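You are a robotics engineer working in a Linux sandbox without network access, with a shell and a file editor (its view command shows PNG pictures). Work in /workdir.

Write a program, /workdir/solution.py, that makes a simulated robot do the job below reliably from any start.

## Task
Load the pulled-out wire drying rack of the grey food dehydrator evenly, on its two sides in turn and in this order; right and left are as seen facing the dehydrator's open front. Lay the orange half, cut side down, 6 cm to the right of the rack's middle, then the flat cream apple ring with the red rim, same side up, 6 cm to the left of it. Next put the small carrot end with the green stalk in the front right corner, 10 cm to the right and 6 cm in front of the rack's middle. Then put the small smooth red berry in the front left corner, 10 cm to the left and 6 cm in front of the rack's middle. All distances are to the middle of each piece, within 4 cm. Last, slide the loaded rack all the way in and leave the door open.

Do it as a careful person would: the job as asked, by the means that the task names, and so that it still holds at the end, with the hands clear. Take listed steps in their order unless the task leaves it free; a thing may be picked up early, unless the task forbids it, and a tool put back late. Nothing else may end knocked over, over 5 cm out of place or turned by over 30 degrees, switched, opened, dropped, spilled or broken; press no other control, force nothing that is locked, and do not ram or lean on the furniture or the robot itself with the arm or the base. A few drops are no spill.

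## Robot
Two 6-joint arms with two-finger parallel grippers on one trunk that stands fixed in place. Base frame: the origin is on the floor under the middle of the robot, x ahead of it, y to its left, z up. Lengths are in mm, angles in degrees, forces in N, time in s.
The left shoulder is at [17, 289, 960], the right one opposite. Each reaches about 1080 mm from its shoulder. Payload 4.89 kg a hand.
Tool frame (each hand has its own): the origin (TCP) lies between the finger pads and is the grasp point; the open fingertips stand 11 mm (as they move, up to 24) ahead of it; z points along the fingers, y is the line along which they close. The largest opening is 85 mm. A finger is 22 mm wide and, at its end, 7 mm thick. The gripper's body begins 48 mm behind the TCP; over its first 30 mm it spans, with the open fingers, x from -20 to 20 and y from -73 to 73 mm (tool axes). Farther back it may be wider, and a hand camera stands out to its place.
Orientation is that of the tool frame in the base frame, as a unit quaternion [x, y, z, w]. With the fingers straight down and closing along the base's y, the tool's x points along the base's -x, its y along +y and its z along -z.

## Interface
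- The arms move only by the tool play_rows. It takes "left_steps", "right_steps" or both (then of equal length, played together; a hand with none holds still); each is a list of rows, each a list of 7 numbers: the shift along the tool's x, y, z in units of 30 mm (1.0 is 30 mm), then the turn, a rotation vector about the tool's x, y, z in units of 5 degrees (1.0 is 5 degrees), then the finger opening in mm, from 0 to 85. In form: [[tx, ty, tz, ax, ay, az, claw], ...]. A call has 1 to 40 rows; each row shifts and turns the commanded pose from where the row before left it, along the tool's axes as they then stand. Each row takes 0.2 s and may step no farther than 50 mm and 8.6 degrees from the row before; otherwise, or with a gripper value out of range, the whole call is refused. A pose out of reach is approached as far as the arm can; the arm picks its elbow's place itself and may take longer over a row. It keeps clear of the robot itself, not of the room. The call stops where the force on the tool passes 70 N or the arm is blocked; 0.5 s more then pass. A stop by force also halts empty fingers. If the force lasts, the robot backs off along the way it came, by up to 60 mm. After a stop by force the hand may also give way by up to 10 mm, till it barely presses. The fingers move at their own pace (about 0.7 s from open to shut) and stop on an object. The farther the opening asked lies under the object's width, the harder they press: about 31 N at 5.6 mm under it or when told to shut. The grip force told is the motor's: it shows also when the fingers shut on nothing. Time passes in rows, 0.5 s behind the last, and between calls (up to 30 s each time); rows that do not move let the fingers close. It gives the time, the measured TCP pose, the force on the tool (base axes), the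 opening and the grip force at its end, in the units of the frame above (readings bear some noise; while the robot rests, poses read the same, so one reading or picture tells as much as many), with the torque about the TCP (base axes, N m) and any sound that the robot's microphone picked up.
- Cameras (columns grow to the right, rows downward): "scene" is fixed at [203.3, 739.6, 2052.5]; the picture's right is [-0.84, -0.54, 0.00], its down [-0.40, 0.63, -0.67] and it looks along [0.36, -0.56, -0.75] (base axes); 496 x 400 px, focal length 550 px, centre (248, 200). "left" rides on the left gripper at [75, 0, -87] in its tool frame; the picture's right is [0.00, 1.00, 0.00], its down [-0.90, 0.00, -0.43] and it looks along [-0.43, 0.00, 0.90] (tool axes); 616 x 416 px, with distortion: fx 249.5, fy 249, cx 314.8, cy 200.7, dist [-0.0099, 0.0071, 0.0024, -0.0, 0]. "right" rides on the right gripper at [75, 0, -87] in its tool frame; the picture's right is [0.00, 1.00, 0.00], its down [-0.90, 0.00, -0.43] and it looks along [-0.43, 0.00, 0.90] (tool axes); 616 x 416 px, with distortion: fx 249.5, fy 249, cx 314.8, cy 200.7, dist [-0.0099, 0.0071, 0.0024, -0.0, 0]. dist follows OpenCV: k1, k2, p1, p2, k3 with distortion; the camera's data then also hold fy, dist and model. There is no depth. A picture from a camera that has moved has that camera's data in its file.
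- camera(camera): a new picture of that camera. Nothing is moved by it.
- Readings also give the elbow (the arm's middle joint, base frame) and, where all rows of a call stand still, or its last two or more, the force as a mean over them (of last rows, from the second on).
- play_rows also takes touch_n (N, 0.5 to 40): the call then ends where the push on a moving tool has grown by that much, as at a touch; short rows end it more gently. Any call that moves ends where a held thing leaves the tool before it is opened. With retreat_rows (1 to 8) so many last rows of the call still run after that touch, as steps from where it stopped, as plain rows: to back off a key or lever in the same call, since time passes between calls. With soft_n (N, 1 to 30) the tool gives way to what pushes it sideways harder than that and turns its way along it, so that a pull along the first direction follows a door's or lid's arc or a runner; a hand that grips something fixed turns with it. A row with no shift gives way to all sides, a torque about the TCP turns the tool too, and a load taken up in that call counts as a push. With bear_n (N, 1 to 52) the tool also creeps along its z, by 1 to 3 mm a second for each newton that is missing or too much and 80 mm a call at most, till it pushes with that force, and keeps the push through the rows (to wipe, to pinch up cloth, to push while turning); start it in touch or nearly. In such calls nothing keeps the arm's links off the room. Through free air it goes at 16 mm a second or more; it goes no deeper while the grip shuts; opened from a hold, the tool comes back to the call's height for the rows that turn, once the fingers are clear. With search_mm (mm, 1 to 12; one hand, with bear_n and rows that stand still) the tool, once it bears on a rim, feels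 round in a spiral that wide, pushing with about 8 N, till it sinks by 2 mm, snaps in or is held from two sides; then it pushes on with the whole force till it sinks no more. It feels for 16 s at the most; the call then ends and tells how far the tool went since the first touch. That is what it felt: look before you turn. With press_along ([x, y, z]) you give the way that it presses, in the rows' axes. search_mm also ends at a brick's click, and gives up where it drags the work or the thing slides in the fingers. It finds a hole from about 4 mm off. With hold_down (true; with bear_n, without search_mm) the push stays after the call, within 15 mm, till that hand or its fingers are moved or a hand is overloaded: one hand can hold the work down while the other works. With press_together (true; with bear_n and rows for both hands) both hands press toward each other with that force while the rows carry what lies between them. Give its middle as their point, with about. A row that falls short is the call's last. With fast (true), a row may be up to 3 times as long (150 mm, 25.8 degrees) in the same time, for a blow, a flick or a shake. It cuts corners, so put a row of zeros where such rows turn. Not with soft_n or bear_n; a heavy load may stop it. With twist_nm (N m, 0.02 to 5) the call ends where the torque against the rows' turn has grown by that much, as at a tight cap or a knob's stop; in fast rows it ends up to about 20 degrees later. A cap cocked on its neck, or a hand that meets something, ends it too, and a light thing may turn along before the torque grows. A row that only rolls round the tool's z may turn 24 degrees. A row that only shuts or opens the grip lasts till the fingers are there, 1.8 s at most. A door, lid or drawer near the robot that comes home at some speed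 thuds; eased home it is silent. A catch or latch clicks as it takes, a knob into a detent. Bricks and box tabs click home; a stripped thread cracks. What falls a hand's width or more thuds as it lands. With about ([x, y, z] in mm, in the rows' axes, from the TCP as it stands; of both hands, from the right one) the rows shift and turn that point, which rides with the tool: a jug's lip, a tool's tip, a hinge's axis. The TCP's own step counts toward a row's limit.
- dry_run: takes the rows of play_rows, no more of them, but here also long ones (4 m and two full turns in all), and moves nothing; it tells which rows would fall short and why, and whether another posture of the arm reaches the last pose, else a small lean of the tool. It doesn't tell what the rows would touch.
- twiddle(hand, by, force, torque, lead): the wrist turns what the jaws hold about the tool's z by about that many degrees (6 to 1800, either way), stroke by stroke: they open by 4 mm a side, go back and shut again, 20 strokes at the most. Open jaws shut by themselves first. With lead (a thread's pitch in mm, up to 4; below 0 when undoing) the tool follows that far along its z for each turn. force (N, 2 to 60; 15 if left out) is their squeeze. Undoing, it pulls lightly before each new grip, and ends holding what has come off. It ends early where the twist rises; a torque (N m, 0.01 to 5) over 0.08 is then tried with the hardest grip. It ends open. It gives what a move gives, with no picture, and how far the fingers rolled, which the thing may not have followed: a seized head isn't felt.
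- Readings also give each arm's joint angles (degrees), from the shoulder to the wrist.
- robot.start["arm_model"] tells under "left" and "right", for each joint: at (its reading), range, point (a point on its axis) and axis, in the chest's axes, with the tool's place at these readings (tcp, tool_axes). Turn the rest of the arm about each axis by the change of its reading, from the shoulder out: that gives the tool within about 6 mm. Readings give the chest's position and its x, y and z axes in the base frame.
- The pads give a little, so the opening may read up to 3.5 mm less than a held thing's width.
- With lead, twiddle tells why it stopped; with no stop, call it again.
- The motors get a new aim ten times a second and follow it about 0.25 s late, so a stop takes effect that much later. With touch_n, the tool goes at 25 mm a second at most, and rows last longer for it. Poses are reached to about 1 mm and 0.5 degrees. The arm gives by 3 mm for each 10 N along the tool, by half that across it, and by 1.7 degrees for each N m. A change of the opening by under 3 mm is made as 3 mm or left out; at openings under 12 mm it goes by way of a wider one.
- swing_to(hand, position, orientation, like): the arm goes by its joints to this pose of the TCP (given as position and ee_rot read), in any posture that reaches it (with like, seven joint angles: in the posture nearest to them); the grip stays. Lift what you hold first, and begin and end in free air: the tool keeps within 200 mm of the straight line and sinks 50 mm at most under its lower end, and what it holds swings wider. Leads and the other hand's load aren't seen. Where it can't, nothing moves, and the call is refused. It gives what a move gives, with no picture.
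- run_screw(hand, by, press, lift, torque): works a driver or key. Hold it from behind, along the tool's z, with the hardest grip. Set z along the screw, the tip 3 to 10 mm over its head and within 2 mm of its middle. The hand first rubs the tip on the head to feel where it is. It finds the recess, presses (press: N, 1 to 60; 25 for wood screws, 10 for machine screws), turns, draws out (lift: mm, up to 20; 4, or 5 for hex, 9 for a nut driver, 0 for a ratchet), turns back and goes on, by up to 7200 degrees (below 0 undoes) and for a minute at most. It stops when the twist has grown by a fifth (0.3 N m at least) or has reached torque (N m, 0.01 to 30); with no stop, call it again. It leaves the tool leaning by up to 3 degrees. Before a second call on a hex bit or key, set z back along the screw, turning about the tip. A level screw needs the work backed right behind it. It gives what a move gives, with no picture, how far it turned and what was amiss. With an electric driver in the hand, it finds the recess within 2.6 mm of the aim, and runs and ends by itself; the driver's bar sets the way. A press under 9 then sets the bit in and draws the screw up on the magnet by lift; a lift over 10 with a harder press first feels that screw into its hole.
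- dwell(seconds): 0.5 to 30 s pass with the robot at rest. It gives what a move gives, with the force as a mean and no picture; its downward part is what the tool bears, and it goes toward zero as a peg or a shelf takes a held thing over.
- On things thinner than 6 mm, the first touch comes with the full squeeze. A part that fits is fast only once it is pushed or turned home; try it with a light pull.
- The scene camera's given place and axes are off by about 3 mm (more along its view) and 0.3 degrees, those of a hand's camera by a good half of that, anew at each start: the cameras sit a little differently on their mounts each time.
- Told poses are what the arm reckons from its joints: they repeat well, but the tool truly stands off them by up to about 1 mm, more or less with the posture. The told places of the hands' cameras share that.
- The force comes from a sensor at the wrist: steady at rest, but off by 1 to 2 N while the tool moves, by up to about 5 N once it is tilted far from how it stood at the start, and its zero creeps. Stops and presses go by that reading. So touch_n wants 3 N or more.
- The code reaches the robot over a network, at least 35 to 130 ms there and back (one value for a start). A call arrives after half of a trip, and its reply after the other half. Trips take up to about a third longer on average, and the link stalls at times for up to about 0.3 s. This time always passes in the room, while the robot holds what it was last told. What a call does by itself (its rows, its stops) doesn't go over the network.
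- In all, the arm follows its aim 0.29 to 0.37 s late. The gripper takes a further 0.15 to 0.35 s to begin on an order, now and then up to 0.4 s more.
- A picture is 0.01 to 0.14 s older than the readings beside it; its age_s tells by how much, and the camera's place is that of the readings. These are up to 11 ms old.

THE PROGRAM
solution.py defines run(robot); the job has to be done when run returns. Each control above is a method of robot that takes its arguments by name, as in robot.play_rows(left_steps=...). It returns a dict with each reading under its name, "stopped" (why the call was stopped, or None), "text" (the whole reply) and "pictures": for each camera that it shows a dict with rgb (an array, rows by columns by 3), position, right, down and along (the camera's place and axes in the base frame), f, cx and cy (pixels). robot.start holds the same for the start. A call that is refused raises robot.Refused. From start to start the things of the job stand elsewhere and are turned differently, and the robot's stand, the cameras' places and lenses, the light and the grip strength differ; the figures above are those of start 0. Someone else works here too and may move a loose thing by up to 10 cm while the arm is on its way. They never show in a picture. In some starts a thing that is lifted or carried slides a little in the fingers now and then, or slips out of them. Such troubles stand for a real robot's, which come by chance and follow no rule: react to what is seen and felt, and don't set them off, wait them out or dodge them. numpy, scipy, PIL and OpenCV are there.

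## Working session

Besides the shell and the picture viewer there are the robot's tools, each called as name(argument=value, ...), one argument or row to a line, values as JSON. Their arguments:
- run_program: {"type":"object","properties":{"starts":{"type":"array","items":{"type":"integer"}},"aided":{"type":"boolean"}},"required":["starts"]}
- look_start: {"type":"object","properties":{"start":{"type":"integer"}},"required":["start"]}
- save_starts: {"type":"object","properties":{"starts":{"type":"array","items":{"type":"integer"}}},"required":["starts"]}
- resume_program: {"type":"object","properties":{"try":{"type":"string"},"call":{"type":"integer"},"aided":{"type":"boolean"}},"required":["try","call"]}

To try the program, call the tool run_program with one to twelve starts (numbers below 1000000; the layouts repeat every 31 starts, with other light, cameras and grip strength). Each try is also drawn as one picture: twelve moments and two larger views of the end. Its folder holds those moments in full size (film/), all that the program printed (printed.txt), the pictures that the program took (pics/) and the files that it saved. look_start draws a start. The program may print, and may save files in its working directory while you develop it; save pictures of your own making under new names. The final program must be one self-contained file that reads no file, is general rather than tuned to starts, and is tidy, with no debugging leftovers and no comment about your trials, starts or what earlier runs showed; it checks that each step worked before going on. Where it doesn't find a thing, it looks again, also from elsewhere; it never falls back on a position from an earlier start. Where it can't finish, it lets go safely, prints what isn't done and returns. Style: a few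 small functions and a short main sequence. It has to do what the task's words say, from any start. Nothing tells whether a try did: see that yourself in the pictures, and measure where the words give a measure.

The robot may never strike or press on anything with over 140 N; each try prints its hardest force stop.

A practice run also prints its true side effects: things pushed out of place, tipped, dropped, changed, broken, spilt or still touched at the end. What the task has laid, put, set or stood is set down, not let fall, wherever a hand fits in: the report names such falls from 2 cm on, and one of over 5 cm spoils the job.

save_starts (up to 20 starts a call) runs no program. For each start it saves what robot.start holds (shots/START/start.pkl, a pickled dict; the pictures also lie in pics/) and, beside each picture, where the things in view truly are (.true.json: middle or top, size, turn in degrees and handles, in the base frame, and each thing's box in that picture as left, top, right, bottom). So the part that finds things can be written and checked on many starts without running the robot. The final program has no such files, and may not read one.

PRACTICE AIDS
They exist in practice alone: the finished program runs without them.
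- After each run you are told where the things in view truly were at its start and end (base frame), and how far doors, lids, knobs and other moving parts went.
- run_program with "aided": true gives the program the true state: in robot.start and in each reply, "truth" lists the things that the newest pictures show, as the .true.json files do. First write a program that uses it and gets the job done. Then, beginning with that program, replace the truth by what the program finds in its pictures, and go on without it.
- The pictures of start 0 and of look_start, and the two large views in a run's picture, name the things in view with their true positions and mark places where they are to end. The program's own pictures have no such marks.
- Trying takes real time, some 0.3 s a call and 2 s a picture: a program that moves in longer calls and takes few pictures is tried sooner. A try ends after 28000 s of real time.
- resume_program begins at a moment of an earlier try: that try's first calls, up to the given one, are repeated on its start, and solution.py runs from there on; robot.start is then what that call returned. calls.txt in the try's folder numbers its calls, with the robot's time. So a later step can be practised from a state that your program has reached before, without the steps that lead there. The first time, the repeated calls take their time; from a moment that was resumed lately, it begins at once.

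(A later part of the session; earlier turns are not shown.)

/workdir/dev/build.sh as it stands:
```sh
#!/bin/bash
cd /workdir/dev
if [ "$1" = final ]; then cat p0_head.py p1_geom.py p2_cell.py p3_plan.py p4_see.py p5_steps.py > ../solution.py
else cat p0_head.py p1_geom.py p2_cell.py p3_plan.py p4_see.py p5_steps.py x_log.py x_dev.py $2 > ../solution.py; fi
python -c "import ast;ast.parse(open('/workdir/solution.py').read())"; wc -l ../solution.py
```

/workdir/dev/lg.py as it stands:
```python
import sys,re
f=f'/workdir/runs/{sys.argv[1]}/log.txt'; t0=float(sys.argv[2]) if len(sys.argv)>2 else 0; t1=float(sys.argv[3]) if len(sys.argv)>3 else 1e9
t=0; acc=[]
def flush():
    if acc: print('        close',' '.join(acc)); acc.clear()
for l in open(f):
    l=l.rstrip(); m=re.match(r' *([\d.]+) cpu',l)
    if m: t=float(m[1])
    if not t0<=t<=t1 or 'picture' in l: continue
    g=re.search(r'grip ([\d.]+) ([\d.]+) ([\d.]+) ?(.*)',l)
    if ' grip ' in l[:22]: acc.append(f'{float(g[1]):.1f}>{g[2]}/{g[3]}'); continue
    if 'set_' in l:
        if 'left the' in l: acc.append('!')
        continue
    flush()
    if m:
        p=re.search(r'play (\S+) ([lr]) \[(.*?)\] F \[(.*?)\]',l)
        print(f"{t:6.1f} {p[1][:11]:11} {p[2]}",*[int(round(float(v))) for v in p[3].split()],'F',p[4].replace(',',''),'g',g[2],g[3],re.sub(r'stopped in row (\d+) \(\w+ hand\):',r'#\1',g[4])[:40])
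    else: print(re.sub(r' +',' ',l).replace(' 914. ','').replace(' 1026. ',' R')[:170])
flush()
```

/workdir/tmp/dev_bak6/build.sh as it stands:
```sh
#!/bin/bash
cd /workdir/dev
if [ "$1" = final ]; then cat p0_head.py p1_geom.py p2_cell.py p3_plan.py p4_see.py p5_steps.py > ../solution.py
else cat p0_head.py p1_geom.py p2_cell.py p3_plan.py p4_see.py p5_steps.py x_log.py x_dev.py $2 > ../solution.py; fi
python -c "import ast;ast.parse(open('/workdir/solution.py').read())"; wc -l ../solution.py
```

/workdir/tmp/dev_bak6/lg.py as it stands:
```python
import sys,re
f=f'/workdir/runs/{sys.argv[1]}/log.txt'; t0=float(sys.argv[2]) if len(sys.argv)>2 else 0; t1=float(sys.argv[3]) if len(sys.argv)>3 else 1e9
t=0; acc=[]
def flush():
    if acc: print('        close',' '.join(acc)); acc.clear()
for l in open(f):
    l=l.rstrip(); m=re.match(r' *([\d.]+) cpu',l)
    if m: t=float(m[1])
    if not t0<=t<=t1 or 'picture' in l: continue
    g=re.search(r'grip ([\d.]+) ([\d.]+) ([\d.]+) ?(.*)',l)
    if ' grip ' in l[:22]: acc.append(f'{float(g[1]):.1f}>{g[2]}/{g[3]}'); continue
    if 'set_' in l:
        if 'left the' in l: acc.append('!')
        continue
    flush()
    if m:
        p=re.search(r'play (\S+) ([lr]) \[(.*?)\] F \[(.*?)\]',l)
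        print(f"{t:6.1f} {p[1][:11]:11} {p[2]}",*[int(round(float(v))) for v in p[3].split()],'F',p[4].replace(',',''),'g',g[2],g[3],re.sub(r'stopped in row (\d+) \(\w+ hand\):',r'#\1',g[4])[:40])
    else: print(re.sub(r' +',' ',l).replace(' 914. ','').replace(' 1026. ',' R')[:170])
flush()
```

run_program(
  starts=[12,13,15,26],
  aided=true,
)

```text
start 12: the program ran to its end; ended at 360 s after 224 calls; force stops 0; side effects: none; picture: runs/058_start12/film.png
truly, at the start (base frame, mm): orange half middle [1054.0, -150.0, 932.0], turned -90.0 degrees; dehydrator middle rack top [850.0, 110.0, 1026.0], turned -90.0 degrees; apple ring middle [1004.0, 490.0, 917.0], turned -90.0 degrees; carrot end middle [776.0, -195.0, 924.0], turned 132.0 degrees; frozen strawberry middle [861.0, 416.0, 927.0], turned -66.0 degrees; dehydrator middle tray middle [868.0, 110.0, 1024.0], slid to 170.0 (shut 0.0, open 170.0); dehydrator door middle [752.0, 333.0, 1041.0], turned to 115.0 degrees (shut 0.0, open 115.0)
truly, at the end (base frame, mm): orange half middle [1054.0, -150.0, 932.0], turned -90.0 degrees; dehydrator middle rack top [850.0, 110.0, 1026.0], turned -90.0 degrees; apple ring middle [838.0, 169.0, 1029.0], turned 42.0 degrees; carrot end middle [776.0, -195.0, 924.0], turned 132.0 degrees; frozen strawberry middle [861.0, 416.0, 927.0], turned -66.0 degrees; dehydrator middle tray middle [868.0, 110.0, 1024.0], slid to 170.0 (shut 0.0, open 170.0); dehydrator dial middle [892.0, 0.0, 1196.0], turned to 0.0 degrees (shut 0.0, open 180.0); dehydrator door middle [752.0, 333.0, 1041.0], turned to 115.0 degrees (shut 0.0, open 115.0); dehydrator top tray middle [1038.0, 110.0, 1094.0], slid to 0.0 (shut 0.0, open 170.0); food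 dehydrator middle [1056.0, 110.0, 1071.0], turned -90.0 degrees; dehydrator bottom tray middle [1038.0, 110.0, 954.0], slid to 0.0 (shut 0.0, open 170.0); pot cabinet drawer middle [914.0, 30.0, 785.0], slid to 0.0 (shut 0.0, open 384.0); dehydrator fan middle [1189.0, 110.0, 1042.0], turned to -0.0 degrees (shut 0.0, open 360.0)
truly, parts that move: dehydrator middle tray slides from 0 (shut) to 170 (open) mm: 170 at the start, 170 to 170 on the way, 170 at the end; dehydrator door turns from 0 (shut) to 115 (open) degrees: 115 at the start, 115 to 115 on the way, 115 at the end; dehydrator dial turns from 0 (shut) to 180 (open) degrees: 0 at the start, 0 to 0 on the way, 0 at the end; egg cooker lid turns from 0 (shut) to 100 (open) degrees: -0 at the start, -0 to -0 on the way, -0 at the end; egg cooker button slides from 0 (shut) to 3 (open) mm: -0 at the start, -0 to -0 on the way, -0 at the end; dehydrator top tray slides from 0 (shut) to 170 (open) mm: 0 at the start, 0 to 0 on the way, 0 at the end; gadget cabinet top drawer slides from 0 (shut) to 400 (open) mm: 0 at the start, 0 to 0 on the way, 0 at the end; dehydrator bottom tray slides from 0 (shut) to 170 (open) mm: 0 at the start, 0 to 0 on the way, 0 at the end
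Site 0.58 [845.7 104.1   0.9]
Site 0.65 [849.3 108.7  -0.1]
Turned
Trying the apple ring again: the fingers missed it
Turned
Over False

start 13: the program ran to its end; ended at 220 s after 129 calls; force stops 0; side effects: none; picture: runs/058_start13/film.png
truly, at the start (base frame, mm): orange half middle [914.0, -300.0, 932.0], turned -90.0 degrees; dehydrator middle rack top [800.0, -40.0, 1026.0], turned -90.0 degrees; apple ring middle [706.0, 364.0, 917.0], turned 93.0 degrees; carrot end middle [753.0, -364.0, 924.0], turned 129.0 degrees; frozen strawberry middle [819.0, 224.0, 927.0], turned -157.0 degrees; dehydrator middle tray middle [818.0, -40.0, 1024.0], slid to 170.0 (shut 0.0, open 170.0); dehydrator door middle [702.0, 183.0, 1041.0], turned to 115.0 degrees (shut 0.0, open 115.0)
truly, at the end (base frame, mm): orange half middle [914.0, -300.0, 932.0], turned -90.0 degrees; dehydrator middle rack top [800.0, -40.0, 1026.0], turned -90.0 degrees; apple ring middle [788.0, 20.0, 1029.0], turned 46.0 degrees; carrot end middle [753.0, -364.0, 924.0], turned 129.0 degrees; frozen strawberry middle [819.0, 224.0, 927.0], turned -157.0 degrees; dehydrator middle tray middle [818.0, -40.0, 1024.0], slid to 170.0 (shut 0.0, open 170.0); dehydrator door middle [702.0, 183.0, 1041.0], turned to 115.0 degrees (shut 0.0, open 115.0); dehydrator top tray middle [988.0, -40.0, 1094.0], slid to 0.0 (shut 0.0, open 170.0); food dehydrator middle [1006.0, -40.0, 1071.0], turned -90.0 degrees; dehydrator bottom tray middle [988.0, -40.0, 954.0], slid to 0.0 (shut 0.0, open 170.0); dehydrator fan middle [1139.0, -40.0, 1042.0], turned to -0.0 degrees (shut 0.0, open 360.0); pot cabinet drawer middle [864.0, -120.0, 785.0], slid to 0.0 (shut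 0.0, open 384.0); lid middle [1114.0, 260.0, 1033.0], turned -90.0 degrees
truly, parts that move: dehydrator middle tray slides from 0 (shut) to 170 (open) mm: 170 at the start, 170 to 170 on the way, 170 at the end; dehydrator door turns from 0 (shut) to 115 (open) degrees: 115 at the start, 115 to 115 on the way, 115 at the end; dehydrator dial turns from 0 (shut) to 180 (open) degrees: 0 at the start, 0 to 0 on the way, 0 at the end; egg cooker lid turns from 0 (shut) to 100 (open) degrees: -0 at the start, -0 to -0 on the way, -0 at the end; egg cooker button slides from 0 (shut) to 3 (open) mm: -0 at the start, -0 to -0 on the way, -0 at the end; gadget cabinet top drawer slides from 0 (shut) to 400 (open) mm: 0 at the start, 0 to 0 on the way, 0 at the end; gadget cabinet upper middle drawer slides from 0 (shut) to 400 (open) mm: 0 at the start, 0 to 0 on the way, 0 at the end; dehydrator bottom tray slides from 0 (shut) to 170 (open) mm: 0 at the start, 0 to 0 on the way, 0 at the end
Site 0.52 [804.5 -43.1   1.4]
Site 0.65 [801.7 -40.1  -0. ]
Turned
Turned
Over False

start 15: the program ran to its end; ended at 262 s after 169 calls; force stops 0; side effects: none; picture: runs/058_start15/film.png
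truly, at the start (base frame, mm): orange half middle [819.0, -369.0, 932.0], turned -175.0 degrees; dehydrator middle rack top [800.0, -40.0, 1026.0], turned -90.0 degrees; apple ring middle [695.0, 410.0, 917.0], turned 91.0 degrees; carrot end middle [795.0, -282.0, 924.0], turned 169.0 degrees; frozen strawberry middle [776.0, 282.0, 927.0], turned 91.0 degrees; dehydrator middle tray middle [818.0, -40.0, 1024.0], slid to 170.0 (shut 0.0, open 170.0); dehydrator door middle [702.0, 183.0, 1041.0], turned to 115.0 degrees (shut 0.0, open 115.0)
truly, at the end (base frame, mm): orange half middle [819.0, -369.0, 932.0], turned -175.0 degrees; dehydrator middle rack top [800.0, -40.0, 1026.0], turned -90.0 degrees; apple ring middle [789.0, 17.0, 1029.0], turned -150.0 degrees; carrot end middle [795.0, -282.0, 924.0], turned 169.0 degrees; frozen strawberry middle [776.0, 282.0, 927.0], turned 91.0 degrees; dehydrator middle tray middle [818.0, -40.0, 1024.0], slid to 170.0 (shut 0.0, open 170.0); dehydrator dial middle [842.0, -150.0, 1196.0], turned to 0.0 degrees (shut 0.0, open 180.0); dehydrator door middle [702.0, 183.0, 1041.0], turned to 115.0 degrees (shut 0.0, open 115.0); dehydrator top tray middle [988.0, -40.0, 1094.0], slid to 0.0 (shut 0.0, open 170.0); food dehydrator middle [1006.0, -40.0, 1071.0], turned -90.0 degrees; dehydrator bottom tray middle [988.0, -40.0, 954.0], slid to 0.0 (shut 0.0, open 170.0); lid middle [1050.0, 202.0, 1033.0], turned -90.0 degrees; dehydrator fan middle [1139.0, -40.0, 1042.0], turned to 0.0 degrees (shut 0.0, open 360.0); wide-mouth jar middle [1050.0, 202.0, 975.0], turned -90.0 degrees; pot cabinet drawer middle [864.0, -120.0, 785.0], slid to 0.0 (shut 0.0, open 384.0)
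truly, parts that move: dehydrator middle tray slides from 0 (shut) to 170 (open) mm: 170 at the start, 170 to 170 on the way, 170 at the end; dehydrator door turns from 0 (shut) to 115 (open) degrees: 115 at the start, 115 to 115 on the way, 115 at the end; dehydrator dial turns from 0 (shut) to 180 (open) degrees: 0 at the start, 0 to 0 on the way, 0 at the end; egg cooker lid turns from 0 (shut) to 100 (open) degrees: -0 at the start, -0 to -0 on the way, -0 at the end; egg cooker button slides from 0 (shut) to 3 (open) mm: -0 at the start, -0 to -0 on the way, -0 at the end; dehydrator top tray slides from 0 (shut) to 170 (open) mm: 0 at the start, 0 to 0 on the way, 0 at the end; gadget cabinet top drawer slides from 0 (shut) to 400 (open) mm: 0 at the start, 0 to 0 on the way, 0 at the end; gadget cabinet upper middle drawer slides from 0 (shut) to 400 (open) mm: 0 at the start, 0 to 0 on the way, 0 at the end
Site 0.47 [800.1 -45.2   0.2]
Site 0.62 [800.8 -43.8  -0. ]
Trying the apple ring again: it is not where it was
Turned
Turned
Over False

start 26: the program ran to its end; ended at 232 s after 141 calls; force stops 0; side effects: none; picture: runs/058_start26/film.png
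truly, at the start (base frame, mm): orange half middle [944.0, -250.0, 932.0], turned -90.0 degrees; dehydrator middle rack top [750.0, 10.0, 1026.0], turned -90.0 degrees; apple ring middle [795.0, 338.0, 917.0], turned -2.0 degrees; carrot end middle [698.0, -323.0, 924.0], turned 2.0 degrees; frozen strawberry middle [654.0, 414.0, 927.0], turned 76.0 degrees; dehydrator middle tray middle [768.0, 10.0, 1024.0], slid to 170.0 (shut 0.0, open 170.0); dehydrator dial middle [792.0, -100.0, 1196.0], turned to 0.0 degrees (shut 0.0, open 180.0); dehydrator door middle [652.0, 233.0, 1041.0], turned to 115.0 degrees (shut 0.0, open 115.0)
truly, at the end (base frame, mm): orange half middle [944.0, -250.0, 932.0], turned -90.0 degrees; dehydrator middle rack top [750.0, 10.0, 1026.0], turned -90.0 degrees; apple ring middle [734.0, 65.0, 1029.0], turned 72.0 degrees; carrot end middle [698.0, -323.0, 924.0], turned 2.0 degrees; frozen strawberry middle [654.0, 414.0, 927.0], turned 76.0 degrees; dehydrator middle tray middle [768.0, 10.0, 1024.0], slid to 170.0 (shut 0.0, open 170.0); dehydrator dial middle [792.0, -100.0, 1196.0], turned to 0.0 degrees (shut 0.0, open 180.0); dehydrator door middle [652.0, 233.0, 1041.0], turned to 115.0 degrees (shut 0.0, open 115.0); dehydrator top tray middle [938.0, 10.0, 1094.0], slid to 0.0 (shut 0.0, open 170.0); food dehydrator middle [956.0, 10.0, 1071.0], turned -90.0 degrees; dehydrator bottom tray middle [938.0, 10.0, 954.0], slid to 0.0 (shut 0.0, open 170.0); dehydrator fan middle [1089.0, 10.0, 1042.0], turned to 0.0 degrees (shut 0.0, open 360.0); pot cabinet drawer middle [814.0, -70.0, 785.0], slid to 0.0 (shut 0.0, open 384.0)
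truly, parts that move: dehydrator middle tray slides from 0 (shut) to 170 (open) mm: 170 at the start, 170 to 170 on the way, 170 at the end; dehydrator dial turns from 0 (shut) to 180 (open) degrees: 0 at the start, 0 to 0 on the way, 0 at the end; dehydrator door turns from 0 (shut) to 115 (open) degrees: 115 at the start, 115 to 115 on the way, 115 at the end; egg cooker lid turns from 0 (shut) to 100 (open) degrees: -0 at the start, -0 to -0 on the way, -0 at the end; egg cooker button slides from 0 (shut) to 3 (open) mm: -0 at the start, -0 to -0 on the way, -0 at the end; dehydrator top tray slides from 0 (shut) to 170 (open) mm: 0 at the start, 0 to 0 on the way, 0 at the end; gadget cabinet top drawer slides from 0 (shut) to 400 (open) mm: 0 at the start, 0 to 0 on the way, 0 at the end; dehydrator bottom tray slides from 0 (shut) to 170 (open) mm: 0 at the start, 0 to 0 on the way, 0 at the end
Site 0.51 [749.5   9.    0.9]
Site 0.62 [747.7   7.    0.6]
Turned
Turned
Over False
```

```bash
cd /workdir/dev && python lg.py 058_start12 20 400 | cut -c1-200 | grep -v "reach_fo/mo"; for s in 13 15 26; do python lg.py 058_start$s 20 400 | grep -E "close|turn|apple" | grep -v "^ seen.*berry" | cut -c1-200; done
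```

```text
  22.4 use_arm/tra l -509 622 1281 47 0 0 F 0.8 0.1 0.4 g 85.2 0.1 
  27.3 aim_came/tr r -102 -269 1255 0 0 10 F -0.6 -0.2 -0.2 g 85.2 0.1 
 seen orange half[ 200.5 -258.4] carrot end[ -74.1 -305.]
  34.0 use_arm/tra r -473 -755 1281 -37 0 0 F 0.0 0.1 -0.5 g 85.2 0.1 
  40.8 reach_fo/tr l 97 404 1017 155 0 -40 F -0.5 1.3 1.4 g 85.2 0.1 
 seen apple ring[155.5 378.4]
 seen apple ring[155.5 378.4]
  51.2 take/reach_ l 151 380 929 155 0 -40 F -0.4 0.8 2.7 g 85.2 0.3 #10 TOUCH
        close 67.0>67.2/0.0 66.3>66.4/0.1 65.6>66.4/0.0 64.9>65.6/0.3 ! 64.2>65.2/2.6
  99.0 turn_ove/tr l -86 480 966 0 0 70 F -0.6 -0.2 1.2 g 64.8 2.8 
 102.1 turn_ove/tu l -68 479 946 0 0 70 F -1.1 0.1 1.4 g 64.8 2.4 
 106.8 release/mov l -152 480 990 0 0 70 F -0.5 -0.3 1.7 g 85.2 0.1 
 seen
Turned
 111.7 aim_came/tr l -120 430 1257 0 0 10 F -0.5 0.1 0.3 g 85.2 0.1 
 seen berry[ 7.9 306.3] apple ring[-71.8 476.]
 119.6 reach_fo/tr l -41 432 1022 -55 0 -35 F -0.4 -0.6 -0.9 g 85.2 0.0 
 seen apple ring[-70.6 476.9]
 seen apple ring[-70.8 477.1]
 129.5 take/reach_ l -69 475 930 -55 0 -35 F -0.6 -0.2 -0.7 g 85.2 0.0 #8 TOUCH
        close 67.0>67.2/0.1 66.3>66.4/0.0 65.6>66.4/0.1 64.9>65.2/0.1 64.2>64.3/0.0 63.5>63.2/0.0 62.8>63.2/0.1 62.1>62.4/0.1 61.4>61.2/0.1 60.7>61.2/0.0 60.0>60.4/0.1 59.3>59.2/0.0 58.6>58.4/0.2
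Trying the apple ring again: the fingers missed it
 218.7 load/withdr l -64 468 962 -55 0 -35 F -0.7 -0.2 -1.0 g 85.2 0.0 
 222.8 aim_came/tr l -121 430 1258 0 0 10 F -0.2 0.9 0.6 g 85.2 0.0 
 seen berry[ 7.7 306.4] apple ring[-21.2 536.4]
 231.3 reach_fo/tr l -12 482 1022 -80 0 -35 F -0.8 0.4 -0.9 g 85.2 0.2 
 seen apple ring[-20. 537.4]
 seen apple ring[-20. 537.8]
 241.7 take/reach_ l -20 535 929 -80 0 -35 F -0.3 -0.2 0.0 g 85.2 0.0 #10 TOUCH
        close 67.0>67.2/0.0 66.3>66.4/0.1 65.6>66.4/0.0 64.9>65.6/1.0 ! 64.2>65.2/2.3
 285.8 turn_ove/tr l -87 560 963 0 0 75 F -1.4 -0.1 1.4 g 65.2 1.7 
 288.9 turn_ove/tu l -67 560 944 0 0 74 F -1.3 -0.2 1.4 g 65.2 1.7 
 293.9 release/mov l -154 560 983 0 0 74 F -1.3 -0.6 1.1 g 85.2 0.0 
 seen
Turned
 299.0 aim_came/tr l -121 430 1257 0 0 10 F -1.0 0.1 0.4 g 85.2 0.1 
 seen berry[ 7.5 306.2] apple ring[-63.4 555.7]
 304.9 reach_fo/tr l -91 545 1033 20 0 20 F -1.0 0.2 0.7 g 85.2 0.0 
 seen apple ring[-62.6 556.]
 seen apple ring[-62.2 556.6]
 315.2 take/reach_ l -61 556 928 20 0 20 F -0.3 0.3 1.0 g 85.2 0.4 #9 TOUCH
        close 67.0>67.7/0.4 66.3>67.2/1.4 65.6>66.8/1.7
 345.4 put/travel  l -15 59 1081 30 0 20 F -1.0 0.5 0.3 g 66.8 1.9 
 347.4 advance/put l -11 61 1056 30 0 21 F -0.5 1.0 -0.1 g 66.8 1.4 
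 350.1 advance/put l -11 60 1046 30 0 20 F -0.8 1.4 0.6 g 66.8 2.4 #11 TOUCH
        close 65.6>66.8/1.6
 358.2 release/mov l -38 45 1144 30 0 20 F -0.2 0.8 -0.8 g 85.2 0.1 
 seen apple ring[ -12.2 59.1 R]
Over False
 seen apple ring[-94.9 401.3]
        close 67.0>67.2/0.1 66.3>66.6/0.1 65.6>66.6/0.1 64.9>65.6/0.2 64.2>65.3/1.3
  82.4 turn_ove/tr l -87 400 963 0 0 75 F 1.2 0.1 1.3 g 65.3 0.8 
  85.5 turn_ove/tu l -68 400 944 0 0 75 F 0.6 -1.8 3.6 g 64.6 1.2 
 seen apple ring[-85.7 402.5]
 seen apple ring[-85.6 402.3]
        close 67.0>66.9/0.0 66.3>66.9/0.1 65.6>66.6/1.1 64.9>65.9/2.2
 154.4 turn_ove/tr l -87 480 962 0 0 75 F 1.0 -0.7 1.4 g 65.9 1.4 
 157.4 turn_ove/tu l -68 479 944 0 0 75 F 1.6 -0.6 0.9 g 65.9 1.7 
 seen apple ring[-56. 484.2]
        close 67.0>67.5/0.4 66.3>67.2/2.0
        close 66.3>67.2/1.5
 seen apple ring[ -12.7 57.4 R]
 seen orange half[ 16.7 -323.3] apple ring[-107.3 456.]
Trying the apple ring again: it is not where it was
 seen apple ring[-109.4 377.6]
        close 67.0>67.2/0.0 66.3>66.9/1.3 65.6>66.3/1.3 64.9>66.0/2.5
  96.0 turn_ove/tr l -88 480 963 0 0 75 F -1.2 -0.6 5.2 g 66.0 1.8 
  99.2 turn_ove/tu l -67 481 944 0 0 75 F -1.3 -0.5 5.1 g 66.0 2.0 
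 seen apple ring[-74.8 477.]
        close 67.0>67.2/0.1 66.3>66.3/0.5 65.6>66.0/1.3 64.9>65.7/1.8
 159.0 turn_ove/tr l -43 515 972 80 0 -60 F -0.2 -2.2 3.4 g 65.7 1.2 
 162.3 turn_ove/tu l -47 498 949 80 0 -60 F 0.1 -2.0 3.2 g 65.7 0.8 #12 TOUCH
 seen apple ring[-48.5 498.7]
        close 67.0>67.2/0.1 66.3>66.3/0.1 65.6>66.3/0.1 64.9>65.7/0.3 64.2>64.8/0.9 63.5>63.9/1.2 62.8>63.6/1.6 62.1>63.3/2.5
        close 62.1>63.3/2.8
 seen apple ring[ -13.3 61.5 R]
        close 67.0>67.1/0.2 66.3>66.9/0.9 65.6>66.4/1.0 64.9>66.0/1.7
  86.7 turn_ove/tr l -88 559 964 0 0 75 F 3.0 -1.7 -2.9 g 66.0 1.8 
  89.8 turn_ove/tu l -68 560 944 0 0 75 F 2.7 -1.2 -2.4 g 66.0 2.4 
 seen apple ring[-79.6 565.5]
        close 67.0>67.5/0.6 66.3>66.9/1.2 65.6>66.9/1.7
 145.2 turn_ove/tr l -43 595 970 80 0 -60 F 4.7 -1.0 -0.9 g 66.9 1.0 
 148.3 turn_ove/tu l -47 578 947 80 0 -60 F 4.6 -1.0 0.0 g 66.9 1.9 
 seen apple ring[-46.7 582.1]
        close 67.0>67.1/0.1 66.3>66.4/0.0 65.6>65.6/0.3 64.9>65.1/1.3 64.2>65.1/2.0
        close 64.2>65.1/2.3
 seen apple ring[ -13.8 58.7 R]
```

```bash
cd /workdir/dev && cp -r . ../tmp/dev_bak7 && ./build.sh final && awk 'length>130' ../solution.py; sed -n '/^def is_lost/,/^def press_on/p;/^def let_go/,/^def check_rack/p' ../solution.py; cat > chk.py <<'E'
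"""usage: chk.py run-folder...  prints what the program printed"""
import sys
for d in sys.argv[1:]: print(d, open(d+'/printed.txt').read().strip()[:600])
E
```

```text
928 ../solution.py
def is_lost(cell, piece):
    return cell.grip_force(cell.busy) < piece.squeeze / 6


def release(cell, piece):
    """Take the fingers off a piece, draw the hand back and look at it."""
    side = cell.busy
    if cell.load:
        cell.set_grip(side, piece.opening)
    cell.load, cell.traces[piece] = [], cell.pose(side)[:3]
    move(cell, [backed_off(cell.pose(side), distance) for distance in (0, HOVER)], 12)
    cell.set_grip(side, piece.opening)
    look(cell, side)


def put(cell, piece, spot):
    """Carry the held piece to a spot, lower it till it rests there and release it."""
    side, pose = cell.busy, plan_put(cell, piece, spot)
    cell.tried.append(pose)
    travel(cell, side, backed_off(pose, 20))
    stopped = (cell.play(side, [shifted(pose, 10 * UP)], 5, touch_n=4)
               or cell.play(side, [shifted(pose, -10 * UP)], 1.5, touch_n=3))
    if not stopped or cell.pose(side)[2] > pose[2] + 18:
        raise Trouble("it did not come to rest in the fingers")
    lost = is_lost(cell, piece)
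    release(cell, piece)
    if lost:
        raise Trouble("it slipped out on the way")


def turn_over(cell, piece):
    """Stand the held piece on its edge on the counter, tipped past upright, so that it settles on its other face."""
    pose = plan_put(cell, piece, None)
    cell.tried.append(pose)
    travel(cell, cell.busy, backed_off(pose, 20))
    cell.play(cell.busy, [shifted(pose, 10 * UP), pose], 3, touch_n=3)
    release(cell, piece)


def press_on(cell, piece, stroke):
def let_go(cell, piece):
    """Set a piece that is still held back where it came from, or else on whatever is below it."""
    with suppress(Trouble):
        put(cell, piece, cell.traces[piece])
    if cell.load:
        cell.play(cell.busy, [shifted(cell.pose(cell.busy), -350 * UP)], 3, touch_n=4)
        cell.load = []
        withdraw(cell, piece)


def in_place(cell, piece):
    near = piece in cell.places and np.linalg.norm(cell.places[piece] - [*piece.goal, RACK]) < 25
    return near and piece != cell.overturned


def too_deep(cell, piece):
    x, _, level = cell.places[piece]
    return level == RACK and x > (40 if piece is RING else DEEPEST_GRIP)


def advance(cell, piece):
    """Do what a piece needs next: free it from under the top rack, turn it over or lay it in its place."""
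    if not cell.load:
        if too_deep(cell, piece):
            return drag(cell, piece)
        take(cell, piece)
    return turn_over(cell, piece) if piece == cell.overturned else put(cell, piece, np.r_[piece.goal, RACK])


def load(cell, piece, laid=False):
    """Lay a piece in its place on the rack, starting over whenever a step goes wrong or the piece falls."""
    for attempt in count(1):
        if not cell.load:
            search(cell, piece)
        if laid and in_place(cell, piece):
            return
        if attempt > ATTEMPTS:
            raise Trouble(f"the {piece.name} is not in its place")
        try:
            advance(cell, piece)
            laid = True
        except (Trouble, cell.robot.Refused) as trouble:
            print(f"Trying the {piece.name} again: {trouble}")
            withdraw(cell, piece)
            laid = False
        if cell.load and attempt % 3 == 0:          # this grip leads nowhere
            let_go(cell, piece)


def check_rack(cell):
```

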